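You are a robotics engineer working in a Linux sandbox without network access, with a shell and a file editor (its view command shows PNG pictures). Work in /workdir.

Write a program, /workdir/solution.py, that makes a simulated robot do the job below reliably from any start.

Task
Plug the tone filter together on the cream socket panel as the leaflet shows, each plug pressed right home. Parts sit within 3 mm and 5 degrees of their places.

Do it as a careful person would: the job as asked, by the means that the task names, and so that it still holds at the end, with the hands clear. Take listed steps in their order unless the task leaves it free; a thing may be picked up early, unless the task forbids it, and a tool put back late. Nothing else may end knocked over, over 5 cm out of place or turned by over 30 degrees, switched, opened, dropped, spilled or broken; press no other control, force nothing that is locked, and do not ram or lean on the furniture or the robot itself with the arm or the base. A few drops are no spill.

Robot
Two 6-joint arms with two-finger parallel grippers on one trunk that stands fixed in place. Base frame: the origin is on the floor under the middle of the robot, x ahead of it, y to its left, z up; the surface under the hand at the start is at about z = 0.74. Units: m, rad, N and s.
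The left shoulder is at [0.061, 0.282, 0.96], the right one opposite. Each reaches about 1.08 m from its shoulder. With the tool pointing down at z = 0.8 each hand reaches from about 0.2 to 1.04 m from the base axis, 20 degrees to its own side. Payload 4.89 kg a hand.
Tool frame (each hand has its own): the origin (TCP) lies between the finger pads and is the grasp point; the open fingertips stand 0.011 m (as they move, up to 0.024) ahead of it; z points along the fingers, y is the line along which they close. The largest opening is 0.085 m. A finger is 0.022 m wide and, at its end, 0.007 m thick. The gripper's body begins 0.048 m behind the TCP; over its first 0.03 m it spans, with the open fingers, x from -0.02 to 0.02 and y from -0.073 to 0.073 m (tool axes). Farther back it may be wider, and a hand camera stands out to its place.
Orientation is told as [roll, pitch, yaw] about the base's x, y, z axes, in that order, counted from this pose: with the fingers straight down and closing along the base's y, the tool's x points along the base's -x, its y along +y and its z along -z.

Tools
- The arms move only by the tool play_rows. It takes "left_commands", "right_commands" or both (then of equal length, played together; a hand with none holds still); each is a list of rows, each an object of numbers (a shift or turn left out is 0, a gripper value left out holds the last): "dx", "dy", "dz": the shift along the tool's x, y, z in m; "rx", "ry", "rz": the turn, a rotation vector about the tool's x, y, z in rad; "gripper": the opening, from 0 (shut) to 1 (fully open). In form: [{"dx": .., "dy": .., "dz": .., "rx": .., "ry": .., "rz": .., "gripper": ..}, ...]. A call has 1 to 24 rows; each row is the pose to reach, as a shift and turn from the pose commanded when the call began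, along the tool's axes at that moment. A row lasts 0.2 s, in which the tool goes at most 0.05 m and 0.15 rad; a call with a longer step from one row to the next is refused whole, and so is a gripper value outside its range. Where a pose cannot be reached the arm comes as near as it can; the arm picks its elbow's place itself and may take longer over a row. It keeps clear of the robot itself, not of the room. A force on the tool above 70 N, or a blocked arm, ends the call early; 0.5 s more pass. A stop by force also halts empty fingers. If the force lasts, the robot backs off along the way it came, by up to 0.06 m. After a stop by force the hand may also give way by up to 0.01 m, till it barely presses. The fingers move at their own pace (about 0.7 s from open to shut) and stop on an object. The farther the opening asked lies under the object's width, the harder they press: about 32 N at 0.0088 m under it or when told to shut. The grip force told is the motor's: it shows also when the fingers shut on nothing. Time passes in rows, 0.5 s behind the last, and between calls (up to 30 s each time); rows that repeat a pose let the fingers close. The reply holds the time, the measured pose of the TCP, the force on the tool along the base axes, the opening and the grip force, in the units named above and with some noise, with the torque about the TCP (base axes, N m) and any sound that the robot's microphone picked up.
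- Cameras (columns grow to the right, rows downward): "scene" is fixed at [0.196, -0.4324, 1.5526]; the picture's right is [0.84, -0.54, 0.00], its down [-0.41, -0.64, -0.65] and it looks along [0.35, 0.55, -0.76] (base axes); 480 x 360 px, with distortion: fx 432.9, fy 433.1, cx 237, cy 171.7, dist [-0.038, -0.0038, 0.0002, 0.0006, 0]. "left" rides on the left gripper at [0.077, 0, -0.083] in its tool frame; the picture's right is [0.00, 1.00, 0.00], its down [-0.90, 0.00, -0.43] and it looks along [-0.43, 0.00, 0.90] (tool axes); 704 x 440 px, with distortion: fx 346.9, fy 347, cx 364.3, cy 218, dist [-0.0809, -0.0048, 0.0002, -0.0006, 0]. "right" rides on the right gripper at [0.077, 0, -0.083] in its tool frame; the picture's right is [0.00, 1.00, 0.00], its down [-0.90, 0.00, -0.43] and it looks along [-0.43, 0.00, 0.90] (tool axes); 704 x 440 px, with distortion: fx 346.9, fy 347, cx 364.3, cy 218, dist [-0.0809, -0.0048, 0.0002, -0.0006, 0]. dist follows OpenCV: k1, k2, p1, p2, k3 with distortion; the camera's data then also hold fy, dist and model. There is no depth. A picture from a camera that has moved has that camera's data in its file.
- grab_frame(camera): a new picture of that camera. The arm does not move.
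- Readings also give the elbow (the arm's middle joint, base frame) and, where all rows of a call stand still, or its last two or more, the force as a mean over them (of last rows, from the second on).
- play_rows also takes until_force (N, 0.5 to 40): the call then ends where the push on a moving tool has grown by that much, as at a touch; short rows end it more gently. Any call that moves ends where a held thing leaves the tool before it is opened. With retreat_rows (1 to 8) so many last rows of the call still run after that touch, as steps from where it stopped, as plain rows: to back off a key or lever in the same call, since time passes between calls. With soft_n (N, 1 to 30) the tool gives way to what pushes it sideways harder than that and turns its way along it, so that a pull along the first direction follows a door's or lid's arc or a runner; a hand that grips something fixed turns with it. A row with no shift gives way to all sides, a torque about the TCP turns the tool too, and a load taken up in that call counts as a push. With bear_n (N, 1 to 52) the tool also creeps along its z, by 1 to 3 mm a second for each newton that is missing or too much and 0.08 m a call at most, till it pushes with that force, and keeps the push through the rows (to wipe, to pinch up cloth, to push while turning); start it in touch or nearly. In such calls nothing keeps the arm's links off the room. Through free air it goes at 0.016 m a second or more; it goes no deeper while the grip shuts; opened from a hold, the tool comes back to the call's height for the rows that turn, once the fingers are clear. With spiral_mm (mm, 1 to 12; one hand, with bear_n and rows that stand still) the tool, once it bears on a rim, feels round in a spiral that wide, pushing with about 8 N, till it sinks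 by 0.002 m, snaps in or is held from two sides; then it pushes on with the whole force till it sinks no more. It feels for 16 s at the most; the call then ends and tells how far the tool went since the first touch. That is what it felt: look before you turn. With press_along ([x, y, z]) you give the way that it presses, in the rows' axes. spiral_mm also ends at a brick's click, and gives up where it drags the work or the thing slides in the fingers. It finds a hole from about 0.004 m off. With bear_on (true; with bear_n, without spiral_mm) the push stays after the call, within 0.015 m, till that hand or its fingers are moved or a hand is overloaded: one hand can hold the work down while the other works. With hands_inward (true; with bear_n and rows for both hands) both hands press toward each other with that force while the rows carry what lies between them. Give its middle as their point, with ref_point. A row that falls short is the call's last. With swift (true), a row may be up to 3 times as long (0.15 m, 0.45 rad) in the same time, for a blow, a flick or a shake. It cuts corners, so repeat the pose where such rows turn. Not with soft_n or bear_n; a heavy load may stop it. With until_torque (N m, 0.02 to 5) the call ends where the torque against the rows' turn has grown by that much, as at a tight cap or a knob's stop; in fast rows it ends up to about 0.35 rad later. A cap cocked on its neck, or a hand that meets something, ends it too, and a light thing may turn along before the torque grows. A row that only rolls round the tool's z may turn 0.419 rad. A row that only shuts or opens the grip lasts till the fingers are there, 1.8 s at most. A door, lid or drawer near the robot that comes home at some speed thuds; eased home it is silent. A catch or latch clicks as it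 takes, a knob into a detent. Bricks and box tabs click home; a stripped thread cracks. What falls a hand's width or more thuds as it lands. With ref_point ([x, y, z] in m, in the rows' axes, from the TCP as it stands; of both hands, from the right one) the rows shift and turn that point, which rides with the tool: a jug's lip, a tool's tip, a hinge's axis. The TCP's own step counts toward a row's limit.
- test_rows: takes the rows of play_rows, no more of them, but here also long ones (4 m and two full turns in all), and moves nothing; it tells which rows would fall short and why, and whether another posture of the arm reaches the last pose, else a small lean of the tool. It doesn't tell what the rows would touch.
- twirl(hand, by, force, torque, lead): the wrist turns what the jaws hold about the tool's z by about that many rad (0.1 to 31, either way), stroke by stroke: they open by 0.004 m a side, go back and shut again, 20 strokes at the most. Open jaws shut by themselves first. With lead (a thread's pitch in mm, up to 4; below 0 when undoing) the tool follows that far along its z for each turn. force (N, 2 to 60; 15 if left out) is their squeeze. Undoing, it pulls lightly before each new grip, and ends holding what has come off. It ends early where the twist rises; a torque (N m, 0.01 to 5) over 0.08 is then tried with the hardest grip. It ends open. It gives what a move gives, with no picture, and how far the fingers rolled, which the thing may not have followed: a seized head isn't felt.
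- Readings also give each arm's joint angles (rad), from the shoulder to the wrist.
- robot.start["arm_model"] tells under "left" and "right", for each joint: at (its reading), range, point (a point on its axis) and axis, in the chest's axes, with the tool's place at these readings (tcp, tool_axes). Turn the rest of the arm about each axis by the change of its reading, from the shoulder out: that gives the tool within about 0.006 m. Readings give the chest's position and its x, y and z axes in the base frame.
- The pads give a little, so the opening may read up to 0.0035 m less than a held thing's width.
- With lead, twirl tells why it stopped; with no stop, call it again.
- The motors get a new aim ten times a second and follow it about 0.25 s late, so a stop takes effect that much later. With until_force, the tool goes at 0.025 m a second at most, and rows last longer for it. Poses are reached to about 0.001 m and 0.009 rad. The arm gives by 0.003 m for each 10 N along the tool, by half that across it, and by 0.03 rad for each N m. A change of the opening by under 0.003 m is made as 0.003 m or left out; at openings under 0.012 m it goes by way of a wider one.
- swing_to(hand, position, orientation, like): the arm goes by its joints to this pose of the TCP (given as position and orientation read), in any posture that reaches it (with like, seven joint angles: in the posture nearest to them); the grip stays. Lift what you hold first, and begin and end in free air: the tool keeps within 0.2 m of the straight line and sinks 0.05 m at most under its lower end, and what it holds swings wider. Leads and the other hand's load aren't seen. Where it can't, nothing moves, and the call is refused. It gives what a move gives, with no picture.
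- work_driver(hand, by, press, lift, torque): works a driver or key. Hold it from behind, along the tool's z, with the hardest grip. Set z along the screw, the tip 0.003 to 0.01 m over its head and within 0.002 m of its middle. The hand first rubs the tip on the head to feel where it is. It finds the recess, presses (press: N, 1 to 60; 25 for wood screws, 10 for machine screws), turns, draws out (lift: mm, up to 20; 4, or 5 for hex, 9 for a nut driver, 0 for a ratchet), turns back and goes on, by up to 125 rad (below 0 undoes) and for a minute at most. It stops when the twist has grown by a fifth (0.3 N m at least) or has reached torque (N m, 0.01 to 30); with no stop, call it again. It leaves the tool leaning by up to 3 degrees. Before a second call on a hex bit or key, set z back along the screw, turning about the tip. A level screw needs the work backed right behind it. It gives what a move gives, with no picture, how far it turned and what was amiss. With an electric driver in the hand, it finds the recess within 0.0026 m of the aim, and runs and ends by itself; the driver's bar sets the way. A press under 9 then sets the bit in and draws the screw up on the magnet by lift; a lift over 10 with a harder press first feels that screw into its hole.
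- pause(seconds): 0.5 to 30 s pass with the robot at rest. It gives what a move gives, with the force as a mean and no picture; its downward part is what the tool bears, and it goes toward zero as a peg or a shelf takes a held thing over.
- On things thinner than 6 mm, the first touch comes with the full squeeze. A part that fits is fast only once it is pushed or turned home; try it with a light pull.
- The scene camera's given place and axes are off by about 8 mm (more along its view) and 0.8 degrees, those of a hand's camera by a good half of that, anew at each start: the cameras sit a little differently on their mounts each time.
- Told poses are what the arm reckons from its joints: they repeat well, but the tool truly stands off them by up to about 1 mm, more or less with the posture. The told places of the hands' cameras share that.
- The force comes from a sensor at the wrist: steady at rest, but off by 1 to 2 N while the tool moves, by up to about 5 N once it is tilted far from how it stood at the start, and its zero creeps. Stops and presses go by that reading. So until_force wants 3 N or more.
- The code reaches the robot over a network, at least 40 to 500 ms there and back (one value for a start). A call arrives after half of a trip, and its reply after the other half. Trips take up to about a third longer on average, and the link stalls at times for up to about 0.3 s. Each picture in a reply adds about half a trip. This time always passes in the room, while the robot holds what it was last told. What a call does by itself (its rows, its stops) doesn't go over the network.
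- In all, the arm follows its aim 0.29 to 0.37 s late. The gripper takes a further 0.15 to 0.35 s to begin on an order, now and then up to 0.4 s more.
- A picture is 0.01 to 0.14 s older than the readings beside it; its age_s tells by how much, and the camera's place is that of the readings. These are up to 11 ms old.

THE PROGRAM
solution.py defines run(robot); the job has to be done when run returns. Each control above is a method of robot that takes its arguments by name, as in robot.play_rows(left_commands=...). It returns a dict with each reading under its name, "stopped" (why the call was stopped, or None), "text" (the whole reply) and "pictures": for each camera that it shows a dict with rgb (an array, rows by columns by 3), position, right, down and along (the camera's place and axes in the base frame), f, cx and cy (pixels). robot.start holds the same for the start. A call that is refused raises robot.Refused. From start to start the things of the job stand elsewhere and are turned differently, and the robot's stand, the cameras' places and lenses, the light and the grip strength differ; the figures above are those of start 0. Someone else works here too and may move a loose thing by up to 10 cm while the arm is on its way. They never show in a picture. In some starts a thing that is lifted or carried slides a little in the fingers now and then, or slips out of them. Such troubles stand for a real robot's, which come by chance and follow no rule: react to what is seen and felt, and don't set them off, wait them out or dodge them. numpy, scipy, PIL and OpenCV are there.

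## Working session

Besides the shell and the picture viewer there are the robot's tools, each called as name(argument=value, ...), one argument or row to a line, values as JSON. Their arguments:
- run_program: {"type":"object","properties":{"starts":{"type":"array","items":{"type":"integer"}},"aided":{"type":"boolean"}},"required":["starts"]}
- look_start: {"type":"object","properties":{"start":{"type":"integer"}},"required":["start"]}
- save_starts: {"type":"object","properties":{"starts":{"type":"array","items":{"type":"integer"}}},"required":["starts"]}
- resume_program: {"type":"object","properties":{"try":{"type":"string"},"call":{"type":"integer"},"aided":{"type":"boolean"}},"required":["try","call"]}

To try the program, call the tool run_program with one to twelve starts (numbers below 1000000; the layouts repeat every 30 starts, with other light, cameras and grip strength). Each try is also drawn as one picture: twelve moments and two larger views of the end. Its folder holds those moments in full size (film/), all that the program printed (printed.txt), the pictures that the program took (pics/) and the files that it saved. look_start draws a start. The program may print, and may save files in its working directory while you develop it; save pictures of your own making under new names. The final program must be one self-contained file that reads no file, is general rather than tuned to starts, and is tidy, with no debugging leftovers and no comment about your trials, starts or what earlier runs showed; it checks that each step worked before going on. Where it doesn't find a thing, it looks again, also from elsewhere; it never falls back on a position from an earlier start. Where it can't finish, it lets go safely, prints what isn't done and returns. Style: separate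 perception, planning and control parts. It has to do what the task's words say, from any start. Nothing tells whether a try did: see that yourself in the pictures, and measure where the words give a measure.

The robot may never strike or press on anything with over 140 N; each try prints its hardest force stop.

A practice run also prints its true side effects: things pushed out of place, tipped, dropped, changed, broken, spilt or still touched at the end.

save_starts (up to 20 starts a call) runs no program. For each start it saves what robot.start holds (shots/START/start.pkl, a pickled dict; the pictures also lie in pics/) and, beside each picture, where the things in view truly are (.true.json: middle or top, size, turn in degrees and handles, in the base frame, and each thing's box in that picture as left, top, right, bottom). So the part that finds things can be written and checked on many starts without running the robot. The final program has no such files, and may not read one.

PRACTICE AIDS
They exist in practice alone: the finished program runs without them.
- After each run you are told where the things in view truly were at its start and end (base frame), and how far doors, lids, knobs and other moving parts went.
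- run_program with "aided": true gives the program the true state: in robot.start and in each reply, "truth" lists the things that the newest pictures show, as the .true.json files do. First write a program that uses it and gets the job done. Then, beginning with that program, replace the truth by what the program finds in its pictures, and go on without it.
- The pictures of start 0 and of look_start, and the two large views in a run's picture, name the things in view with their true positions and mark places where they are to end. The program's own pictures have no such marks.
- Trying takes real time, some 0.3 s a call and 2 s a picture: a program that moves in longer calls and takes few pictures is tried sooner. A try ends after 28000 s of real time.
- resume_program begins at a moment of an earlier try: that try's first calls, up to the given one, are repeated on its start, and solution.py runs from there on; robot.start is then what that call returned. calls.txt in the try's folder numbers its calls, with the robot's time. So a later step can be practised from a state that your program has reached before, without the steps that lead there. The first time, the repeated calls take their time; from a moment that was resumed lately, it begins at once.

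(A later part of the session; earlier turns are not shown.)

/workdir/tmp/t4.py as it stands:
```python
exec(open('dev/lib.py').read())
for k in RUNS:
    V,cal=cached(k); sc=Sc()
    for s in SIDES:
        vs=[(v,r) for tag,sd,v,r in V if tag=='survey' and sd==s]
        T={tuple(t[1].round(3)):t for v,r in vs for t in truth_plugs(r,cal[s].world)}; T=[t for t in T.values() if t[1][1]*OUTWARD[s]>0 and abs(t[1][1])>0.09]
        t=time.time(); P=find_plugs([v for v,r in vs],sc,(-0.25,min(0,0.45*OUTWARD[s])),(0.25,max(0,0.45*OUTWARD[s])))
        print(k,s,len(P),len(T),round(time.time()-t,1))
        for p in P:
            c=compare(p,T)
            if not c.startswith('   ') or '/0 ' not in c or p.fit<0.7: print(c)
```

```bash
cd /workdir; cat src/d_plugs.py src/e_held.py; (timeout 500 python3 tmp/t4.py | head -12)
```

```text
# ======================================================================================================
# Perception: plugs
# ======================================================================================================

# Least and greatest hue in degrees, and least saturation.
TINTS = {"red": (-25, 15, 0.25), "yellow": (39.5, 64, 0.48), "green": (90, 172, 0.22), "blue": (215.5, 250, 0.25)}
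MASK_SHRINKAGE = 0.7
HALF_TURN = pose(turn(np.pi * X))
RESTING = [tool_axes(), axes_from(X, Y), axes_from(Z, X)]  # standing, lying flat, lying on a narrow side
EDGE_AXES = np.repeat(np.arange(3), 20)
EDGE_POINTS = np.vstack([np.roll(lattice(np.linspace(-0.75, 0.75, 5), (-1, 1), (-1, 1)), axis, 1) for axis in range(3)])


@dataclass(eq=False)
class Plug:
    colour: str
    frame: np.ndarray
    fit: float = 1.0

    @property
    def place(self):
        return self.frame[:3, 3]

    @property
    def stands(self):
        return self.frame[2, 2] < -0.95

    @property
    def boxes(self):
        return moved(PLUG_BOXES, self.frame)


def hue_saturation_value(rgb):
    hsv = cv2.cvtColor(rgb.reshape(1, -1, 3).astype(np.float32), cv2.COLOR_RGB2HSV).reshape(rgb.shape)
    return (hsv[..., 0] + 60) % 360 - 60, hsv[..., 1], hsv[..., 2]


def tinted(rgb, colour, typical_value):
    """Which of the values have a plug's colour."""
    hue, saturation, value = hue_saturation_value(rgb)
    if colour == "black":
        mirrored = np.where(hue < 70, np.interp(saturation, [0.4, 0.56], [0.47, 0.33]), 0.33)
        return value < np.maximum(np.interp(saturation, [0.1, 0.24, 0.4], [0.7, 0.56, 0.33]), mirrored) * typical_value
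    low, high, least = TINTS[colour]
    return (hue > low) & (hue < high) & (saturation > least) & (value > 0.15 * typical_value)


def outline_distance(view, colour):
    """For each pixel, how many pixels it lies outside the nearest patch of that colour (below zero inside)."""
    if colour not in view.outlines:
        smooth = cv2.GaussianBlur(view.rgb, (0, 0), 0.8)
        value = np.clip(smooth.max(2), 0, 255).astype(np.uint8)
        mask = tinted(smooth, colour, np.maximum(cv2.medianBlur(value, 101), 0.8 * np.median(value))).astype(np.uint8)
        mask = cv2.morphologyEx(mask, cv2.MORPH_OPEN, np.ones((3, 3)))
        mask = cv2.morphologyEx(mask, cv2.MORPH_CLOSE, cv2.getStructuringElement(cv2.MORPH_ELLIPSE, (7, 7)))
        holes, count = ndimage.label(1 - mask)
        mask[(np.bincount(holes.ravel(), minlength=count + 1) < 500)[holes]] = 1
        outside, inside = (cv2.distanceTransform(part, cv2.DIST_L2, 5) for part in (1 - mask, mask))
        distance = np.where(mask, 0.5 - inside, np.minimum(outside, 99) - 0.5)
        view.outlines[colour] = cv2.GaussianBlur(distance, (0, 0), 0.8) - MASK_SHRINKAGE
    return view.outlines[colour]


def silhouette(frame, eye):
    """Points on those edges of a plug's body that form its outline as seen from the eye."""
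    facing = EDGE_POINTS * apply(inverse(frame), eye) > BODY
    facing[np.arange(len(facing)), EDGE_AXES] = False
    return apply(frame, EDGE_POINTS[facing.sum(1) == 1] * BODY)


def seen_outline(view, frame, boxes):
    points = silhouette(frame, view.eye)
    return points[view.sees(points + 0.003 * unit(view.eye - frame[:3, 3]), boxes)]


def fit_body(views, colour, frame, boxes, turning=True):
    """Move a plug's body from the given pose till its outline follows the colour patches in all views."""
    probes = np.vstack([np.zeros(3), np.eye(3) * 0.0004])
    damping = np.diag([1e5] * 3 + [30.0 if turning else 1e9] * 3)
    for tolerance in (6, 4, 3, 2, 1.5, 1.2):
        marks = [apply(inverse(frame), seen_outline(view, frame, boxes)) for view in views]
        for _ in range(3):
            normal, pull = damping.copy(), np.zeros(6)
            for view, local in zip(views, marks):
                points = apply(frame, local)
                values = view.sample(outline_distance(view, colour), points[:, None] + probes)
                slope = (values[:, 1:] - values[:, :1]) / 0.0004
                rows = np.hstack([slope, np.cross(points - frame[:3, 3], slope)])
                weights = 1 / (1 + (values[:, 0] / tolerance) ** 2) ** 2
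                normal += rows.T @ (rows * weights[:, None])
                pull -= rows.T @ (weights * values[:, 0])
            step = np.linalg.solve(normal, pull)
            frame = pose(turn(step[3:]) @ frame[:3, :3], frame[:3, 3] + step[:3])
    return frame


def outline_fit(views, colour, frame, boxes):
    """How well, from 0 to 1, the outline of a body at this pose follows the colour patches."""
    outlines = [(view, seen_outline(view, frame, boxes)) for view in views]
    gaps = np.concatenate([view.sample(outline_distance(view, colour), points) for view, points in outlines])
    return np.sum(1 / (1 + (gaps / 1.5) ** 2)) / max(len(gaps), 25)


def still_there(view, plug, boxes):
    """Whether the plug's upper face shows its colour where it is believed to be."""
    axis = np.abs(plug.frame[2, :3]).argmax()
    face = np.insert(lattice(*[np.linspace(-0.8, 0.8, 7)] * 2), axis, np.sign(plug.frame[2, axis]), axis=1)
    points = apply(plug.frame, face * BODY)
    points = points[view.sees(points, boxes)]
    return len(points) > 10 and np.mean(view.sample(outline_distance(view, plug.colour), points) < 0) > 0.6


def pin_evidence(views, frame, boxes):
    """How plainly two thin rods show where the pins of a plug at this pose would be."""
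    offsets = np.arange(-11, 12) * 0.0005
    contrasts = [[], []]
    for view, (which, x) in itertools.product(views, enumerate((-PIN_OFFSET, PIN_OFFSET))):
        spine = apply(frame, [[x, 0, z] for z in np.arange(0.016, 0.0275, 0.0015)])
        across = unit(np.cross(frame[:3, 2], view.eye - spine[0]))
        spine = spine[view.sees(spine, [*boxes, Box(frame, BODY + 0.001)])]
        if len(spine) >= 3:
            strip = np.median(view.sample(view.rgb, spine[:, None] + offsets[:, None] * across), axis=0)
            ridge = np.minimum(np.linalg.norm(strip[6:-6] - strip[:-12], axis=1),
                               np.linalg.norm(strip[6:-6] - strip[12:], axis=1))
            contrasts[which].append(ridge.max() / np.linalg.norm(np.median(strip, axis=0) + 20))
    return np.sqrt(np.prod([np.mean(values) if values else 0.1 for values in contrasts]))


def stands_in(frame, holder):
    """Whether a plug at this pose has its pins in the holes of a slot or seat."""
    local = inverse(holder) @ frame
    return np.hypot(*local[:2, 3]) < 0.007 and -0.02 < local[2, 3] < 0.006 and min(abs(local[0, 0]), abs(local[2, 2])) > 0.94


def doubt(views, frame, scene):
    """How unlikely this pose is for a loose plug: it should rest on something, rather flat, and show its pins."""
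    gap = clearance(scene.kit, Box(frame, BODY).surface(0.004)).min()
    tips = apply(frame, [[x, 0, PIN_TIP - 0.002] for x in (-PIN_OFFSET, PIN_OFFSET)])
    buried = -clearance(scene.kit, tips).min()
    return (20 * max(0.0, abs(gap) - 0.0015) + 50 * max(0.0, buried - 0.002) + 0.4 * (1 - np.abs(frame[2, :3]).max())
            + 0.3 * np.exp(-pin_evidence(views, frame, scene.fixed) / 0.25))


def ground_height(boxes, points):
    """The height of the kit or the table under the points."""
    tops = [np.where(box.distance(points * [1, 1, 0] + (TABLE_TOP - 0.05) * Z) < 0, box.corners()[:, 2].max(), TABLE_TOP)
            for box in boxes]
    return np.max(tops, axis=0)


def colour_peaks(views, scene, low, high):
    """Places within a level rectangle where all views that see them agree on a plug's colour."""
    pitch = 0.005
    points = sheet(pose(place=[*np.add(low, high) / 2, 0.0]), np.subtract(high, low) / 2 + 0.03, pitch)
    points[..., 2] = ground_height(scene.kit, points) + 0.011
    within = ((points[..., :2] >= low) & (points[..., :2] <= high)).all(-1)
    seen = np.array([view.sees(points, scene.fixed) for view in views])
    pixels = [view.project(points) for view in views]
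    for colour in COLOURS:
        inside = np.array([bilinear(outline_distance(view, colour), where) < 0 for view, where in zip(views, pixels)])
        votes = (seen & inside).sum(0) / np.maximum(seen.sum(0), 1.5)
        votes = ndimage.gaussian_filter(votes, 1.5) - ndimage.gaussian_filter(votes, 5)
        peaks = np.argwhere((votes == ndimage.maximum_filter(votes, 5)) & (votes > 0.3) & within)
        for peak in sorted(map(tuple, peaks), key=lambda peak: -votes[peak])[:10]:
            yield colour, points[peak]


def fit_plug(views, colour, place, scene, others):
    """The plug of this colour that best explains the patches near a place."""
    boxes = scene.fixed + [Box(other.frame, BODY) for other in others if np.linalg.norm(other.place - place) < 0.1]
    views = [view for view in views if view.sees(place[None], scene.fixed)[0]]
    views = sorted(views, key=lambda view: np.linalg.norm(view.eye - place))[:4]
    options = []
    for holder in scene.holders:
        if np.linalg.norm(holder[:3, 3] - place) < 0.02:
            frame = fit_body(views, colour, holder, boxes, turning=False)
            if stands_in(frame, holder):
                offset = frame[:3, 3] - holder[:3, 3]
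                offset -= np.clip(offset, [-0.001, -0.001, -1.0], [0.001, 0.001, 0.004])
                options.append(Plug(colour, shifted(holder, offset), outline_fit(views, colour, frame, boxes) + 0.1))
    for axes in RESTING:
        middle = place + (np.abs(axes[2]) @ BODY - 0.011) * Z
        starts = [pose(turn(yaw * Z) @ axes, middle) for yaw in np.radians(np.arange(0, 180, 15))]
        starts.sort(key=lambda start: sum(
            np.abs(view.sample(outline_distance(view, colour), silhouette(start, view.eye))).mean() for view in views))
        for start in starts[:3:2]:
            frame = fit_body(views, colour, start, boxes)
            fit = outline_fit(views, colour, frame, boxes)
            options += [Plug(colour, way, fit - doubt(views, way, scene)) for way in (frame, frame @ HALF_TURN)]
    return max(options, key=lambda plug: plug.fit)


def find_plugs(views, scene, low, high, known=()):
    """All plugs within a level rectangle, apart from the known ones."""
    found = []
    for colour, place in colour_peaks(views, scene, low, high):
        others = [*known, *found]
        if all(plug.colour != colour or Box(plug.frame, BODY).distance(place) > 0.006 for plug in others):
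            plug = fit_plug(views, colour, place, scene, others)
            if plug.fit > 0.45 and all(np.linalg.norm(plug.place - other.place) > 0.012 for other in others):
                found.append(plug)
    return found


def step_strength(profile, width):
    """How sharply the colour changes at each place along a line of samples, from 0 to 1."""
    size = np.linalg.norm(ndimage.gaussian_filter1d(profile, width, axis=0, order=1), axis=1) * width
    return size / (size + 8)


def plug_in_hand(view, colour, guess):
    """The pose of a held plug in the tool's frame, and how much of it shows its colour.

    The pads leave it free only to slide and tip in the tool's x-z plane. The camera lies in that plane, so the
    body's edges across it show as steps of colour at certain bearings.
    """
    eye = apply(inverse(view.tool), view.eye)
    corners = lattice(*[(-1, 1)] * 3) * (BODY - EDGE_ROUNDING) @ guess[:3, :3].T
    half = corners[:, 1].max() + EDGE_ROUNDING
    section = corners[corners[:, 1] > 0] @ [1j, 0, 1]
    middle = (guess[:3, 3] - eye) @ [1j, 0, 1]

    pitch = 0.001
    bearings = np.angle(middle) + np.arange(-0.4, 0.4, pitch)
    fan = eye * [1, 0, 1] + (abs(middle) + 0.005) * np.stack([np.sin(bearings), 0 * bearings, np.cos(bearings)], -1)
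    across = np.linspace(0.0025 - half, half - 0.0025, 13)
    strip = view.sample(view.rgb, apply(view.tool, fan[:, None] + across[:, None] * Y))
    steps = np.percentile([step_strength(line, 3) for line in strip.swapaxes(0, 1)], 40, axis=0)
    nearby_steps = ndimage.maximum_filter1d(steps, 31)
    creases = step_strength(ndimage.median_filter(np.median(strip, axis=1), (31, 1)), 3)
    share = np.cumsum(tinted(strip, colour, 0.8 * np.median(view.rgb.max(2))).mean(1) > 0.25) * pitch

    def at(angles, values):
        return np.interp(angles, bearings, values)

    def coloured(begin, end):
        return (at(end, share) - at(begin, share)) / (end - begin)

    def scores(trials):
        ends = middle + trials[:, :1] * 1j + trials[:, 1:2] + section * np.exp(1j * trials[:, 2:])
        angles, rounding = np.angle(ends), EDGE_ROUNDING / np.abs(ends)
        first, last = (angles - rounding).min(1), (angles + rounding).max(1)
        ridge = angles[np.arange(len(ends)), np.abs(ends).argmin(1)]
        shown = np.minimum(ridge - first, last - ridge) > 0.02
        edges = at(first, steps) + at(last, steps) + 0.5 * shown * at(ridge, creases)
        blemishes = at(first + 0.024, nearby_steps) + at(last - 0.024, nearby_steps)
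        filling = coloured(first, last)
        spill = coloured(first - 0.03, first - 0.006) + coloured(last + 0.006, last + 0.03)
        strain = np.log1p(((trials / [0.003, 0.004, 0.03]) ** 2).sum(1))
        return edges - 0.5 * blemishes + 3 * filling - 0.3 * spill - 0.2 * strain, filling

    def search(centre, reach):
        trials = centre + lattice(*[np.linspace(-size, size, 57 if size else 1) for size in reach])
        return trials[scores(trials)[0].argmax()]

    best = search(np.zeros(3), (0.012, 0.014, 0.45))
    if abs(best[2]) < 0.06:
        best = search(best * [1, 1, 0], (0.002, 0.002, 0.0))
    else:
        best = search(best, (0.0008, 0.0008, 0.03))
    frame = pose(turn(best[2] * Y) @ guess[:3, :3], guess[:3, 3] * [1, 0, 1] + [best[0], 0, best[1]])
    return shifted(frame, sideways_offset(view, frame, half) * Y), scores(best[None])[1][0]


def sideways_offset(view, frame, half):
    """How far along the tool's y a held plug's near end shows from where the calibration would have it."""
    eye = apply(inverse(view.tool), view.eye)
    corners = Box(frame, BODY).corners() * [1, 0, 1]
    outer = corners[np.argmax(np.angle((corners - eye) @ [1j, 0, 1]))]
    rows = outer + np.linspace(0.001, 0.003, 5)[:, None] * unit((frame[:3, 3] - outer) * [1, 0, 1])
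    across = np.arange(-half - 0.004, half + 0.004, 0.0001)
    steps = step_strength(view.sample(view.rgb, apply(view.tool, rows[:, None] + across[:, None] * Y)).mean(0), 4)
    shifts = np.arange(-0.002, 0.002, 0.00005)
    return shifts[np.argmax(sum(np.interp(shifts + side, across, steps) for side in (-half, half)))]

2 left 6 6 1.9
BAD red    at [-116.  302.  -36.] d [1.3 0.8 5. ] fit 0.87 tilt 100/90 dyaw 2 roll 7
    yellow at [ 64. 285. -34.] d [1.3 0.8 0.2] fit 0.87 tilt 90/95 dyaw 1 roll 0
    green  at [125. 217. -32.] d [0.4 1.  2.5] fit 0.91 tilt 90/90 dyaw 1 roll 16
BAD blue   at [  6. 285. -31.] d [1.4 2.3 3.7] fit 0.87 tilt 103/90 dyaw -2 roll 12
2 right 6 6 2.9
    yellow at [  24. -301.  -34.] d [ 1.  -0.   1.5] fit 0.74 tilt 95/90 dyaw 0 roll 2
    green  at [-152. -244.  -34.] d [-0.2  0.5  0.9] fit 0.82 tilt 91/90 dyaw 1 roll 2
12 left 6 6 1.8
    red    at [-123.  241.  -31.] d [-1.4  1.5  2.6] fit 0.83 tilt 96/90 dyaw 1 roll 0
    yellow at [ 53. 282. -34.] d [ 0.2  1.6 -0.7] fit 0.89 tilt 86/95 dyaw 0 roll 1
12 right 6 6 2.7
```

run_program(
  starts=[15,4,5,6,7,8,9,10,13,21,23,28],
)

```text
start 15: the program ran to its end; ended at 617 s after 297 calls; force stops 0; side effects: none; picture: runs/011_start15/film.png
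truly, at the start (base frame, m): red capacitor plug middle [0.523, 0.279, 0.775], turned -90.0 degrees; blue resistor plug middle [0.573, 0.344, 0.748], turned 96.0 degrees; black link plug middle [0.585, 0.217, 0.775], turned -90.0 degrees; yellow capacitor plug middle [0.523, 0.217, 0.775], turned -90.0 degrees; green resistor plug middle [0.736, 0.217, 0.748], turned -74.0 degrees; yellow capacitor plug middle [0.647, 0.279, 0.775], turned -90.0 degrees; blue resistor plug middle [0.562, -0.256, 0.748], turned -142.0 degrees; yellow capacitor plug middle [0.647, -0.127, 0.775], turned -90.0 degrees; yellow capacitor plug middle [0.647, -0.189, 0.775], turned -90.0 degrees; black link plug middle [0.585, -0.127, 0.775], turned -90.0 degrees; red capacitor plug middle [0.451, -0.086, 0.748], turned -46.0 degrees; green resistor plug middle [0.49, -0.253, 0.761], turned 9.0 degrees; bulged capacitor middle [0.5, 0.46, 0.775], turned -90.0 degrees; yellow duster middle [0.545, -0.406, 0.758], its own corners [[0.592, -0.38, 0.741], [0.633, -0.457, 0.752], [0.457, -0.413, 0.741], [0.438, -0.333, 0.742]], 24% lying open; steel thumb nut middle [0.495, 0.583, 0.858], turned -90.0 degrees; small plywood block middle [0.5, 0.46, 0.749], turned -90.0 degrees
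truly, at the end (base frame, m): red capacitor plug middle [0.643, 0.13, 0.788], turned -90.0 degrees; blue resistor plug middle [0.595, 0.007, 0.788], turned 0.0 degrees; black link plug middle [0.538, 0.064, 0.788], turned 0.0 degrees; yellow capacitor plug middle [0.538, 0.121, 0.788], turned 0.0 degrees; green resistor plug middle [0.538, -0.05, 0.788], turned 0.0 degrees; yellow capacitor plug middle [0.595, 0.064, 0.788], turned 0.0 degrees; blue resistor plug middle [0.643, 0.073, 0.788], turned 90.0 degrees; yellow capacitor plug middle [0.643, -0.04, 0.788], turned -90.0 degrees; yellow capacitor plug middle [0.595, -0.05, 0.788], turned -180.0 degrees; black link plug middle [0.643, 0.017, 0.788], turned -90.0 degrees; red capacitor plug middle [0.538, 0.007, 0.788], turned -180.0 degrees; green resistor plug middle [0.595, 0.121, 0.788], turned 0.0 degrees; steel thumb nut middle [0.495, 0.583, 0.858], turned -90.0 degrees; bulged capacitor middle [0.5, 0.46, 0.775], turned -90.0 degrees; small plywood block middle [0.5, 0.46, 0.749], turned -90.0 degrees; yellow duster middle [0.545, -0.406, 0.758], its own corners [[0.592, -0.38, 0.741], [0.633, -0.457, 0.752], [0.457, -0.413, 0.741], [0.438, -0.333, 0.742]], 24% lying open
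All plugs are pressed home.

start 4: the program ran to its end; ended at 758 s after 358 calls; force stops 0; side effects: none; picture: runs/011_start4/film.png
truly, at the start (base frame, m): red capacitor plug middle [0.547, 0.293, 0.748], turned -52.0 degrees; blue resistor plug middle [0.635, 0.229, 0.775], turned -90.0 degrees; black link plug middle [0.635, 0.167, 0.775], turned -90.0 degrees; yellow capacitor plug middle [0.573, 0.167, 0.775], turned -90.0 degrees; green resistor plug middle [0.754, 0.166, 0.754], turned 9.0 degrees; yellow capacitor plug middle [0.697, 0.229, 0.775], turned -90.0 degrees; blue resistor plug middle [0.588, -0.311, 0.748], turned 154.0 degrees; yellow capacitor plug middle [0.697, -0.177, 0.775], turned -90.0 degrees; yellow capacitor plug middle [0.697, -0.239, 0.775], turned -90.0 degrees; black link plug middle [0.635, -0.177, 0.775], turned -90.0 degrees; red capacitor plug middle [0.492, -0.16, 0.748], turned 169.0 degrees; green resistor plug middle [0.505, -0.255, 0.748], turned -146.0 degrees; cream socket panel middle [0.635, -0.005, 0.766], turned -90.0 degrees; plug-in kit board middle [0.635, -0.005, 0.755], turned -90.0 degrees; bulged capacitor middle [0.55, 0.41, 0.775], turned -90.0 degrees; steel thumb nut middle [0.545, 0.533, 0.858], turned -90.0 degrees
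truly, at the end (base frame, m): red capacitor plug middle [0.588, -0.043, 0.788], turned 0.0 degrees; blue resistor plug middle [0.693, 0.023, 0.788], turned -90.0 degrees; black link plug middle [0.588, 0.014, 0.788], turned 0.0 degrees; yellow capacitor plug middle [0.588, 0.071, 0.788], turned 0.0 degrees; green resistor plug middle [0.589, -0.1, 0.788], turned 0.0 degrees; yellow capacitor plug middle [0.645, 0.014, 0.788], turned 0.0 degrees; blue resistor plug middle [0.645, -0.043, 0.788], turned -180.0 degrees; yellow capacitor plug middle [0.645, -0.1, 0.788], turned -180.0 degrees; yellow capacitor plug middle [0.693, -0.09, 0.788], turned -90.0 degrees; black link plug middle [0.693, -0.033, 0.788], turned -90.0 degrees; red capacitor plug middle [0.692, 0.081, 0.788], turned 90.0 degrees; green resistor plug middle [0.645, 0.071, 0.788], turned -180.0 degrees; steel thumb nut middle [0.545, 0.533, 0.858], turned -90.0 degrees; bulged capacitor middle [0.55, 0.41, 0.775], turned -90.0 degrees; small plywood block middle [0.55, 0.41, 0.749], turned -90.0 degrees; yellow duster middle [0.595, -0.456, 0.758], its own corners [[0.642, -0.43, 0.741], [0.683, -0.507, 0.752], [0.507, -0.463, 0.741], [0.488, -0.383, 0.742]], 24% lying open
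front row, place 4: the left hand did not close on the plug; looking again.
front row, place 4: the left hand did not close on the plug; looking again.
All plugs are pressed home.

start 5: the program ran to its end; ended at 512 s after 252 calls; force stops 0; side effects: none; picture: runs/011_start5/film.png
truly, at the start (base frame, m): red capacitor plug middle [0.523, 0.179, 0.775], turned -90.0 degrees; blue resistor plug middle [0.585, 0.179, 0.775], turned -90.0 degrees; black link plug middle [0.585, 0.117, 0.775], turned -90.0 degrees; yellow capacitor plug middle [0.523, 0.117, 0.775], turned -90.0 degrees; green resistor plug middle [0.745, 0.099, 0.748], turned -5.0 degrees; yellow capacitor plug middle [0.647, 0.179, 0.775], turned -90.0 degrees; blue resistor plug middle [0.62, -0.339, 0.75], turned -11.0 degrees; yellow capacitor plug middle [0.647, -0.227, 0.775], turned -90.0 degrees; yellow capacitor plug middle [0.647, -0.289, 0.775], turned -90.0 degrees; black link plug middle [0.585, -0.227, 0.775], turned -90.0 degrees; red capacitor plug middle [0.523, -0.227, 0.775], turned -90.0 degrees; green resistor plug middle [0.546, -0.358, 0.748], turned 179.0 degrees; cream socket panel middle [0.585, -0.055, 0.766], turned -90.0 degrees; bulged capacitor middle [0.5, 0.36, 0.775], turned -90.0 degrees; plug-in kit board middle [0.585, -0.055, 0.755], turned -90.0 degrees; small plywood block middle [0.5, 0.36, 0.749], turned -90.0 degrees
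truly, at the end (base frame, m): red capacitor plug middle [0.642, 0.03, 0.788], turned -90.0 degrees; blue resistor plug middle [0.643, -0.027, 0.788], turned -90.0 degrees; black link plug middle [0.538, -0.036, 0.788], turned 0.0 degrees; yellow capacitor plug middle [0.595, -0.036, 0.788], turned 0.0 degrees; green resistor plug middle [0.539, -0.15, 0.788], turned 0.0 degrees; yellow capacitor plug middle [0.538, 0.021, 0.788], turned 0.0 degrees; blue resistor plug middle [0.595, -0.093, 0.788], turned -180.0 degrees; yellow capacitor plug middle [0.643, -0.141, 0.788], turned -90.0 degrees; yellow capacitor plug middle [0.596, -0.15, 0.788], turned -180.0 degrees; black link plug middle [0.643, -0.083, 0.788], turned -90.0 degrees; red capacitor plug middle [0.538, -0.093, 0.788], turned -180.0 degrees; green resistor plug middle [0.595, 0.021, 0.788], turned -180.0 degrees; bulged capacitor middle [0.5, 0.36, 0.775], turned -90.0 degrees; small plywood block middle [0.5, 0.36, 0.749], turned -90.0 degrees; yellow duster middle [0.545, -0.506, 0.758], its own corners [[0.592, -0.48, 0.741], [0.633, -0.557, 0.752], [0.457, -0.513, 0.741], [0.438, -0.433, 0.742]], 24% lying open; power supply chassis middle [0.54, 0.565, 0.8], turned -90.0 degrees
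All plugs are pressed home.

start 6: the program ran to its end; ended at 498 s after 265 calls; force stops 0; side effects: none; picture: runs/011_start6/film.png
truly, at the start (base frame, m): red capacitor plug middle [0.432, 0.306, 0.748], turned -180.0 degrees; blue resistor plug middle [0.583, 0.338, 0.748], turned 95.0 degrees; black link plug middle [0.585, 0.217, 0.775], turned -90.0 degrees; yellow capacitor plug middle [0.523, 0.217, 0.775], turned -90.0 degrees; green resistor plug middle [0.647, 0.217, 0.775], turned -90.0 degrees; yellow capacitor plug middle [0.647, 0.279, 0.775], turned -90.0 degrees; blue resistor plug middle [0.585, -0.189, 0.775], turned -90.0 degrees; yellow capacitor plug middle [0.647, -0.127, 0.775], turned -90.0 degrees; yellow capacitor plug middle [0.647, -0.189, 0.775], turned -90.0 degrees; black link plug middle [0.585, -0.127, 0.775], turned -90.0 degrees; red capacitor plug middle [0.523, -0.127, 0.775], turned -90.0 degrees; green resistor plug middle [0.531, -0.266, 0.748], turned -141.0 degrees; steel thumb nut middle [0.495, 0.583, 0.858], turned -90.0 degrees; bulged capacitor middle [0.5, 0.46, 0.775], turned -90.0 degrees; yellow duster middle [0.545, -0.406, 0.758], its own corners [[0.592, -0.379, 0.741], [0.633, -0.457, 0.752], [0.457, -0.413, 0.741], [0.438, -0.332, 0.742]], 24% lying open; small plywood block middle [0.5, 0.46, 0.749], turned -90.0 degrees
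truly, at the end (base frame, m): red capacitor plug middle [0.643, 0.131, 0.788], turned 90.0 degrees; blue resistor plug middle [0.596, 0.008, 0.788], turned 0.0 degrees; black link plug middle [0.539, 0.064, 0.788], turned 0.0 degrees; yellow capacitor plug middle [0.539, 0.121, 0.788], turned 0.0 degrees; green resistor plug middle [0.596, 0.122, 0.788], turned 0.0 degrees; yellow capacitor plug middle [0.596, 0.065, 0.788], turned 0.0 degrees; blue resistor plug middle [0.643, 0.074, 0.788], turned -90.0 degrees; yellow capacitor plug middle [0.596, -0.049, 0.788], turned -180.0 degrees; yellow capacitor plug middle [0.643, -0.04, 0.788], turned -90.0 degrees; black link plug middle [0.643, 0.017, 0.788], turned -90.0 degrees; red capacitor plug middle [0.539, 0.007, 0.788], turned -180.0 degrees; green resistor plug middle [0.539, -0.05, 0.788], turned -180.0 degrees; steel thumb nut middle [0.495, 0.583, 0.858], turned -90.0 degrees; bulged capacitor middle [0.5, 0.46, 0.775], turned -90.0 degrees; small plywood block middle [0.5, 0.46, 0.749], turned -90.0 degrees; yellow duster middle [0.545, -0.406, 0.758], its own corners [[0.592, -0.379, 0.741], [0.633, -0.457, 0.752], [0.457, -0.413, 0.741], [0.438, -0.332, 0.742]], 24% lying open
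All plugs are pressed home.

start 7: the program ran to its end; ended at 625 s after 315 calls; force stops 0; side effects: none; picture: runs/011_start7/film.png
truly, at the start (base frame, m): red capacitor plug middle [0.452, 0.273, 0.748], turned -126.0 degrees; blue resistor plug middle [0.585, 0.279, 0.775], turned -90.0 degrees; black link plug middle [0.585, 0.217, 0.775], turned -90.0 degrees; yellow capacitor plug middle [0.523, 0.217, 0.775], turned -90.0 degrees; green resistor plug middle [0.647, 0.217, 0.775], turned -90.0 degrees; yellow capacitor plug middle [0.647, 0.279, 0.775], turned -90.0 degrees; blue resistor plug middle [0.621, -0.24, 0.75], turned -142.0 degrees; yellow capacitor plug middle [0.647, -0.127, 0.775], turned -90.0 degrees; yellow capacitor plug middle [0.647, -0.189, 0.775], turned -90.0 degrees; black link plug middle [0.585, -0.127, 0.775], turned -90.0 degrees; red capacitor plug middle [0.523, -0.127, 0.775], turned -90.0 degrees; green resistor plug middle [0.556, -0.28, 0.748], turned 117.0 degrees; steel thumb nut middle [0.495, 0.583, 0.858], turned -90.0 degrees; bulged capacitor middle [0.5, 0.46, 0.775], turned -90.0 degrees; power supply leaflet middle [0.829, 0.645, 0.873], turned -90.0 degrees; small plywood block middle [0.5, 0.46, 0.749], turned -90.0 degrees
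truly, at the end (base frame, m): red capacitor plug middle [0.643, 0.131, 0.788], turned 90.0 degrees; blue resistor plug middle [0.643, 0.073, 0.788], turned -90.0 degrees; black link plug middle [0.539, 0.064, 0.788], turned 0.0 degrees; yellow capacitor plug middle [0.538, 0.121, 0.788], turned 0.0 degrees; green resistor plug middle [0.539, -0.05, 0.788], turned 0.0 degrees; yellow capacitor plug middle [0.596, 0.064, 0.788], turned 0.0 degrees; blue resistor plug middle [0.596, 0.007, 0.788], turned 0.0 degrees; yellow capacitor plug middle [0.596, -0.05, 0.788], turned -180.0 degrees; yellow capacitor plug middle [0.643, -0.04, 0.788], turned -90.0 degrees; black link plug middle [0.643, 0.017, 0.788], turned -90.0 degrees; red capacitor plug middle [0.539, 0.007, 0.788], turned -180.0 degrees; green resistor plug middle [0.595, 0.121, 0.788], turned -180.0 degrees; bulged capacitor middle [0.5, 0.46, 0.775], turned -90.0 degrees; small plywood block middle [0.5, 0.46, 0.749], turned -90.0 degrees; yellow duster middle [0.545, -0.406, 0.758], its own corners [[0.592, -0.38, 0.741], [0.633, -0.457, 0.752], [0.457, -0.413, 0.741], [0.438, -0.333, 0.742]], 24% lying open; power supply chassis middle [0.54, 0.665, 0.8], turned -90.0 degrees
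back row, place 1: the sockets are not to be seen; looking again.
All plugs are pressed home.

start 8: the program ran to its end; ended at 730 s after 343 calls; force stops 0; side effects: none; picture: runs/011_start8/film.png
truly, at the start (base frame, m): red capacitor plug middle [0.579, 0.282, 0.752], turned -112.0 degrees; blue resistor plug middle [0.671, 0.289, 0.748], turned 68.0 degrees; black link plug middle [0.635, 0.167, 0.775], turned -90.0 degrees; yellow capacitor plug middle [0.573, 0.167, 0.775], turned -90.0 degrees; green resistor plug middle [0.796, 0.141, 0.748], turned -162.0 degrees; yellow capacitor plug middle [0.757, 0.294, 0.748], turned -16.0 degrees; blue resistor plug middle [0.627, -0.314, 0.748], turned -163.0 degrees; yellow capacitor plug middle [0.697, -0.177, 0.775], turned -90.0 degrees; yellow capacitor plug middle [0.697, -0.239, 0.775], turned -90.0 degrees; black link plug middle [0.635, -0.177, 0.775], turned -90.0 degrees; red capacitor plug middle [0.496, -0.137, 0.748], turned 156.0 degrees; green resistor plug middle [0.495, -0.25, 0.748], turned 74.0 degrees; bulged capacitor middle [0.55, 0.41, 0.775], turned -90.0 degrees; cream socket panel middle [0.635, -0.005, 0.766], turned -90.0 degrees; plug-in kit board middle [0.635, -0.005, 0.755], turned -90.0 degrees; small plywood block middle [0.55, 0.41, 0.749], turned -90.0 degrees
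truly, at the end (base frame, m): red capacitor plug middle [0.588, -0.043, 0.788], turned 0.0 degrees; blue resistor plug middle [0.645, -0.043, 0.788], turned 0.0 degrees; black link plug middle [0.588, 0.014, 0.788], turned 0.0 degrees; yellow capacitor plug middle [0.588, 0.071, 0.788], turned 0.0 degrees; green resistor plug middle [0.588, -0.1, 0.788], turned 0.0 degrees; yellow capacitor plug middle [0.645, 0.014, 0.788], turned 0.0 degrees; blue resistor plug middle [0.692, 0.023, 0.788], turned -90.0 degrees; yellow capacitor plug middle [0.645, -0.1, 0.788], turned 180.0 degrees; yellow capacitor plug middle [0.692, -0.09, 0.788], turned -90.0 degrees; black link plug middle [0.692, -0.034, 0.788], turned -90.0 degrees; red capacitor plug middle [0.693, 0.08, 0.788], turned 90.0 degrees; green resistor plug middle [0.645, 0.071, 0.788], turned 180.0 degrees; bulged capacitor middle [0.55, 0.41, 0.775], turned -90.0 degrees; small plywood block middle [0.55, 0.41, 0.749], turned -90.0 degrees; yellow duster middle [0.595, -0.456, 0.758], its own corners [[0.642, -0.43, 0.741], [0.683, -0.507, 0.752], [0.507, -0.463, 0.741], [0.488, -0.383, 0.742]], 24% lying open; green capacitor cover middle [0.545, 0.615, 0.821], turned -90.0 degrees
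All plugs are pressed home.

start 9: the program ran to its end; ended at 666 s after 300 calls; force stops 0; side effects: none; picture: runs/011_start9/film.png
truly, at the start (base frame, m): red capacitor plug middle [0.673, 0.279, 0.775], turned -90.0 degrees; blue resistor plug middle [0.713, 0.335, 0.748], turned 117.0 degrees; black link plug middle [0.735, 0.217, 0.775], turned -90.0 degrees; yellow capacitor plug middle [0.673, 0.217, 0.775], turned -90.0 degrees; green resistor plug middle [0.857, 0.249, 0.753], turned 28.0 degrees; yellow capacitor plug middle [0.797, 0.279, 0.775], turned -90.0 degrees; blue resistor plug middle [0.7, -0.253, 0.748], turned 176.0 degrees; yellow capacitor plug middle [0.797, -0.127, 0.775], turned -90.0 degrees; yellow capacitor plug middle [0.797, -0.189, 0.775], turned -90.0 degrees; black link plug middle [0.735, -0.127, 0.775], turned -90.0 degrees; red capacitor plug middle [0.601, -0.113, 0.748], turned -45.0 degrees; green resistor plug middle [0.617, -0.191, 0.754], turned -1.0 degrees; yellow duster middle [0.695, -0.406, 0.758], its own corners [[0.742, -0.38, 0.741], [0.783, -0.457, 0.752], [0.607, -0.413, 0.741], [0.588, -0.333, 0.742]], 24% lying open; cream socket panel middle [0.735, 0.045, 0.766], turned -90.0 degrees; bulged capacitor middle [0.65, 0.46, 0.775], turned -90.0 degrees; plug-in kit board middle [0.735, 0.045, 0.755], turned -90.0 degrees
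truly, at the end (base frame, m): red capacitor plug middle [0.792, 0.131, 0.788], turned -90.0 degrees; blue resistor plug middle [0.745, 0.007, 0.788], turned 0.0 degrees; black link plug middle [0.688, 0.064, 0.788], turned 0.0 degrees; yellow capacitor plug middle [0.688, 0.121, 0.788], turned 0.0 degrees; green resistor plug middle [0.689, -0.05, 0.788], turned 0.0 degrees; yellow capacitor plug middle [0.745, 0.064, 0.788], turned 0.0 degrees; blue resistor plug middle [0.793, 0.074, 0.788], turned 90.0 degrees; yellow capacitor plug middle [0.746, -0.05, 0.788], turned -180.0 degrees; yellow capacitor plug middle [0.793, -0.04, 0.788], turned -90.0 degrees; black link plug middle [0.793, 0.017, 0.788], turned -90.0 degrees; red capacitor plug middle [0.688, 0.007, 0.788], turned -180.0 degrees; green resistor plug middle [0.745, 0.121, 0.788], turned -180.0 degrees; bulged capacitor middle [0.65, 0.46, 0.775], turned -90.0 degrees; small plywood block middle [0.65, 0.46, 0.749], turned -90.0 degrees; green capacitor cover middle [0.645, 0.665, 0.821], turned -90.0 degrees; yellow duster middle [0.695, -0.406, 0.758], its own corners [[0.742, -0.38, 0.741], [0.783, -0.457, 0.752], [0.607, -0.413, 0.741], [0.588, -0.333, 0.742]], 24% lying open
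All plugs are pressed home.

start 10: the program ran to its end; ended at 719 s after 361 calls; force stops 0; side effects: none; picture: runs/011_start10/film.png
truly, at the start (base frame, m): red capacitor plug middle [0.44, 0.299, 0.748], turned 54.0 degrees; blue resistor plug middle [0.601, 0.348, 0.748], turned -38.0 degrees; black link plug middle [0.585, 0.217, 0.775], turned -90.0 degrees; yellow capacitor plug middle [0.523, 0.217, 0.775], turned -90.0 degrees; green resistor plug middle [0.647, 0.217, 0.775], turned -90.0 degrees; yellow capacitor plug middle [0.647, 0.279, 0.775], turned -90.0 degrees; blue resistor plug middle [0.585, -0.25, 0.748], turned -176.0 degrees; yellow capacitor plug middle [0.647, -0.127, 0.775], turned -90.0 degrees; yellow capacitor plug middle [0.627, -0.246, 0.748], turned 81.0 degrees; black link plug middle [0.585, -0.127, 0.775], turned -90.0 degrees; red capacitor plug middle [0.452, -0.115, 0.748], turned -21.0 degrees; green resistor plug middle [0.513, -0.244, 0.748], turned -76.0 degrees; bulged capacitor middle [0.5, 0.46, 0.775], turned -90.0 degrees; steel thumb nut middle [0.495, 0.583, 0.858], turned -90.0 degrees; small plywood block middle [0.5, 0.46, 0.749], turned -90.0 degrees; cream socket panel middle [0.585, 0.045, 0.766], turned -90.0 degrees
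truly, at the end (base frame, m): red capacitor plug middle [0.539, 0.007, 0.788], turned 0.0 degrees; blue resistor plug middle [0.596, 0.007, 0.788], turned 0.0 degrees; black link plug middle [0.539, 0.064, 0.788], turned 0.0 degrees; yellow capacitor plug middle [0.643, -0.04, 0.788], turned -90.0 degrees; green resistor plug middle [0.595, 0.121, 0.788], turned 0.0 degrees; yellow capacitor plug middle [0.595, 0.064, 0.788], turned 0.0 degrees; blue resistor plug middle [0.643, 0.074, 0.788], turned -90.0 degrees; yellow capacitor plug middle [0.596, -0.05, 0.788], turned -180.0 degrees; yellow capacitor plug middle [0.538, 0.121, 0.788], turned -180.0 degrees; black link plug middle [0.643, 0.017, 0.788], turned -90.0 degrees; red capacitor plug middle [0.643, 0.131, 0.788], turned 90.0 degrees; green resistor plug middle [0.539, -0.05, 0.788], turned 0.0 degrees; bulged capacitor middle [0.5, 0.46, 0.775], turned -90.0 degrees; small plywood block middle [0.5, 0.46, 0.749], turned -90.0 degrees; yellow duster middle [0.545, -0.406, 0.758], its own corners [[0.592, -0.379, 0.741], [0.633, -0.457, 0.752], [0.457, -0.413, 0.741], [0.438, -0.332, 0.742]], 24% lying open; green capacitor cover middle [0.495, 0.665, 0.821], turned -90.0 degrees
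front row, place 1: the yellow plug is not where it was; looking again.
All plugs are pressed home.

start 13: the program ran to its end; ended at 770 s after 333 calls; force stops 0; side effects: none; picture: runs/011_start13/film.png
truly, at the start (base frame, m): red capacitor plug middle [0.573, 0.279, 0.775], turned -90.0 degrees; blue resistor plug middle [0.645, 0.328, 0.754], turned -127.0 degrees; black link plug middle [0.635, 0.217, 0.775], turned -90.0 degrees; yellow capacitor plug middle [0.573, 0.217, 0.775], turned -90.0 degrees; green resistor plug middle [0.796, 0.177, 0.748], turned -130.0 degrees; yellow capacitor plug middle [0.697, 0.279, 0.775], turned -90.0 degrees; blue resistor plug middle [0.635, -0.189, 0.775], turned -90.0 degrees; yellow capacitor plug middle [0.697, -0.127, 0.775], turned -90.0 degrees; yellow capacitor plug middle [0.687, -0.253, 0.748], turned -117.0 degrees; black link plug middle [0.635, -0.127, 0.775], turned -90.0 degrees; red capacitor plug middle [0.573, -0.127, 0.775], turned -90.0 degrees; green resistor plug middle [0.51, -0.2, 0.752], turned 9.0 degrees; bulged capacitor middle [0.55, 0.46, 0.775], turned -90.0 degrees; steel thumb nut middle [0.545, 0.583, 0.858], turned -90.0 degrees; small plywood block middle [0.55, 0.46, 0.749], turned -90.0 degrees; green capacitor cover middle [0.545, 0.665, 0.821], turned -90.0 degrees
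truly, at the end (base frame, m): red capacitor plug middle [0.693, 0.13, 0.788], turned -90.0 degrees; blue resistor plug middle [0.646, 0.007, 0.788], turned 0.0 degrees; black link plug middle [0.589, 0.064, 0.788], turned 0.0 degrees; yellow capacitor plug middle [0.693, -0.041, 0.788], turned -90.0 degrees; green resistor plug middle [0.646, 0.121, 0.788], turned 0.0 degrees; yellow capacitor plug middle [0.645, 0.064, 0.788], turned 0.0 degrees; blue resistor plug middle [0.693, 0.074, 0.788], turned -90.0 degrees; yellow capacitor plug middle [0.646, -0.05, 0.788], turned -180.0 degrees; yellow capacitor plug middle [0.589, 0.121, 0.788], turned -180.0 degrees; black link plug middle [0.693, 0.017, 0.788], turned -90.0 degrees; red capacitor plug middle [0.589, 0.007, 0.788], turned -180.0 degrees; green resistor plug middle [0.589, -0.05, 0.788], turned 0.0 degrees; steel thumb nut middle [0.545, 0.583, 0.858], turned -90.0 degrees; bulged capacitor middle [0.55, 0.46, 0.775], turned -90.0 degrees; small plywood block middle [0.55, 0.46, 0.749], turned -90.0 degrees; yellow duster middle [0.595, -0.406, 0.758], its own corners [[0.642, -0.38, 0.741], [0.683, -0.457, 0.752], [0.507, -0.413, 0.741], [0.488, -0.333, 0.742]], 24% lying open
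back row, place 2: the plug slipped out of the left hand; looking again.
All plugs are pressed home.

start 21: the program ran to its end; ended at 536 s after 279 calls; force stops 0; side effects: none; picture: runs/011_start21/film.png
truly, at the start (base frame, m): red capacitor plug middle [0.673, 0.279, 0.775], turned -90.0 degrees; blue resistor plug middle [0.735, 0.279, 0.775], turned -90.0 degrees; black link plug middle [0.735, 0.217, 0.775], turned -90.0 degrees; yellow capacitor plug middle [0.673, 0.217, 0.775], turned -90.0 degrees; green resistor plug middle [0.889, 0.169, 0.748], turned -106.0 degrees; yellow capacitor plug middle [0.797, 0.279, 0.775], turned -90.0 degrees; blue resistor plug middle [0.735, -0.189, 0.775], turned -90.0 degrees; yellow capacitor plug middle [0.797, -0.127, 0.775], turned -90.0 degrees; yellow capacitor plug middle [0.774, -0.249, 0.748], turned -84.0 degrees; black link plug middle [0.735, -0.127, 0.775], turned -90.0 degrees; red capacitor plug middle [0.673, -0.127, 0.775], turned -90.0 degrees; green resistor plug middle [0.601, -0.204, 0.748], turned -40.0 degrees; bulged capacitor middle [0.65, 0.46, 0.775], turned -90.0 degrees; steel thumb nut middle [0.645, 0.583, 0.858], turned -90.0 degrees; small plywood block middle [0.65, 0.46, 0.749], turned -90.0 degrees; green capacitor cover middle [0.645, 0.665, 0.821], turned -90.0 degrees
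truly, at the end (base frame, m): red capacitor plug middle [0.791, 0.136, 0.788], turned -90.0 degrees; blue resistor plug middle [0.791, 0.078, 0.788], turned -90.0 degrees; black link plug middle [0.687, 0.068, 0.788], turned 0.0 degrees; yellow capacitor plug middle [0.687, 0.125, 0.788], turned 0.0 degrees; green resistor plug middle [0.688, -0.046, 0.788], turned 0.0 degrees; yellow capacitor plug middle [0.744, 0.069, 0.788], turned 0.0 degrees; blue resistor plug middle [0.744, 0.012, 0.788], turned -180.0 degrees; yellow capacitor plug middle [0.745, -0.045, 0.788], turned -180.0 degrees; yellow capacitor plug middle [0.792, -0.035, 0.788], turned 90.0 degrees; black link plug middle [0.792, 0.022, 0.788], turned -90.0 degrees; red capacitor plug middle [0.687, 0.011, 0.788], turned -180.0 degrees; green resistor plug middle [0.744, 0.126, 0.788], turned -180.0 degrees; steel thumb nut middle [0.645, 0.583, 0.858], turned -90.0 degrees; bulged capacitor middle [0.65, 0.46, 0.775], turned -90.0 degrees; small plywood block middle [0.65, 0.46, 0.749], turned -90.0 degrees; green capacitor cover middle [0.645, 0.665, 0.821], turned -90.0 degrees
All plugs are pressed home.

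start 23: the program ran to its end; ended at 841 s after 324 calls; force stops 0; side effects: none; picture: runs/011_start23/film.png
truly, at the start (base frame, m): red capacitor plug middle [0.588, 0.14, 0.748], turned 180.0 degrees; blue resistor plug middle [0.735, 0.129, 0.775], turned -90.0 degrees; black link plug middle [0.735, 0.067, 0.775], turned -90.0 degrees; yellow capacitor plug middle [0.673, 0.067, 0.775], turned -90.0 degrees; green resistor plug middle [0.859, 0.067, 0.753], turned 1.0 degrees; yellow capacitor plug middle [0.766, 0.195, 0.748], turned 65.0 degrees; blue resistor plug middle [0.735, -0.339, 0.775], turned -90.0 degrees; yellow capacitor plug middle [0.797, -0.277, 0.775], turned -90.0 degrees; yellow capacitor plug middle [0.76, -0.404, 0.748], turned 172.0 degrees; black link plug middle [0.735, -0.277, 0.775], turned -90.0 degrees; red capacitor plug middle [0.673, -0.277, 0.775], turned -90.0 degrees; green resistor plug middle [0.667, -0.39, 0.753], turned -64.0 degrees; steel thumb nut middle [0.645, 0.433, 0.858], turned -90.0 degrees; bulged capacitor middle [0.65, 0.31, 0.775], turned -90.0 degrees; small plywood block middle [0.65, 0.31, 0.749], turned -90.0 degrees; green capacitor cover middle [0.645, 0.515, 0.821], turned -90.0 degrees
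truly, at the end (base frame, m): red capacitor plug middle [0.689, -0.143, 0.788], turned 0.0 degrees; blue resistor plug middle [0.793, -0.076, 0.788], turned -90.0 degrees; black link plug middle [0.689, -0.086, 0.788], turned 0.0 degrees; yellow capacitor plug middle [0.746, -0.086, 0.788], turned 0.0 degrees; green resistor plug middle [0.689, -0.2, 0.788], turned -180.0 degrees; yellow capacitor plug middle [0.746, -0.2, 0.788], turned 0.0 degrees; blue resistor plug middle [0.746, -0.143, 0.788], turned -180.0 degrees; yellow capacitor plug middle [0.793, -0.19, 0.788], turned -90.0 degrees; yellow capacitor plug middle [0.689, -0.029, 0.788], turned -180.0 degrees; black link plug middle [0.793, -0.133, 0.788], turned -90.0 degrees; red capacitor plug middle [0.793, -0.019, 0.788], turned -90.0 degrees; green resistor plug middle [0.746, -0.029, 0.788], turned -180.0 degrees; steel thumb nut middle [0.645, 0.433, 0.858], turned -90.0 degrees; bulged capacitor middle [0.65, 0.31, 0.775], turned -90.0 degrees; small plywood block middle [0.65, 0.31, 0.749], turned -90.0 degrees; green capacitor cover middle [0.645, 0.515, 0.821], turned -90.0 degrees
All plugs are pressed home.

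start 28: the program ran to its end; ended at 685 s after 329 calls; force stops 0; side effects: none; picture: runs/011_start28/film.png
truly, at the start (base frame, m): red capacitor plug middle [0.623, 0.267, 0.748], turned -67.0 degrees; blue resistor plug middle [0.747, 0.27, 0.748], turned -67.0 degrees; black link plug middle [0.735, 0.117, 0.775], turned -90.0 degrees; yellow capacitor plug middle [0.673, 0.117, 0.775], turned -90.0 degrees; green resistor plug middle [0.797, 0.117, 0.775], turned -90.0 degrees; yellow capacitor plug middle [0.849, 0.19, 0.75], turned 92.0 degrees; blue resistor plug middle [0.735, -0.289, 0.775], turned -90.0 degrees; yellow capacitor plug middle [0.797, -0.227, 0.775], turned -90.0 degrees; yellow capacitor plug middle [0.797, -0.289, 0.775], turned -90.0 degrees; black link plug middle [0.735, -0.227, 0.775], turned -90.0 degrees; red capacitor plug middle [0.581, -0.185, 0.748], turned -74.0 degrees; green resistor plug middle [0.616, -0.312, 0.753], turned -179.0 degrees; steel thumb nut middle [0.645, 0.483, 0.858], turned -90.0 degrees; bulged capacitor middle [0.65, 0.36, 0.775], turned -90.0 degrees; small plywood block middle [0.65, 0.36, 0.749], turned -90.0 degrees; cream socket panel middle [0.735, -0.055, 0.766], turned -90.0 degrees
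truly, at the end (base frame, m): red capacitor plug middle [0.689, -0.093, 0.788], turned 0.0 degrees; blue resistor plug middle [0.746, -0.093, 0.788], turned 0.0 degrees; black link plug middle [0.689, -0.036, 0.788], turned 0.0 degrees; yellow capacitor plug middle [0.689, 0.021, 0.788], turned 0.0 degrees; green resistor plug middle [0.745, 0.021, 0.788], turned 0.0 degrees; yellow capacitor plug middle [0.793, -0.14, 0.788], turned 90.0 degrees; blue resistor plug middle [0.793, -0.026, 0.788], turned -90.0 degrees; yellow capacitor plug middle [0.746, -0.15, 0.788], turned -180.0 degrees; yellow capacitor plug middle [0.746, -0.036, 0.788], turned -180.0 degrees; black link plug middle [0.793, -0.083, 0.788], turned -90.0 degrees; red capacitor plug middle [0.793, 0.031, 0.788], turned 90.0 degrees; green resistor plug middle [0.689, -0.15, 0.788], turned 0.0 degrees; steel thumb nut middle [0.645, 0.483, 0.858], turned -90.0 degrees; bulged capacitor middle [0.65, 0.36, 0.775], turned -90.0 degrees; small plywood block middle [0.65, 0.36, 0.749], turned -90.0 degrees; green capacitor cover middle [0.645, 0.565, 0.821], turned -90.0 degrees
front row, place 4: the left hand did not close on the plug; looking again.
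All plugs are pressed home.
```

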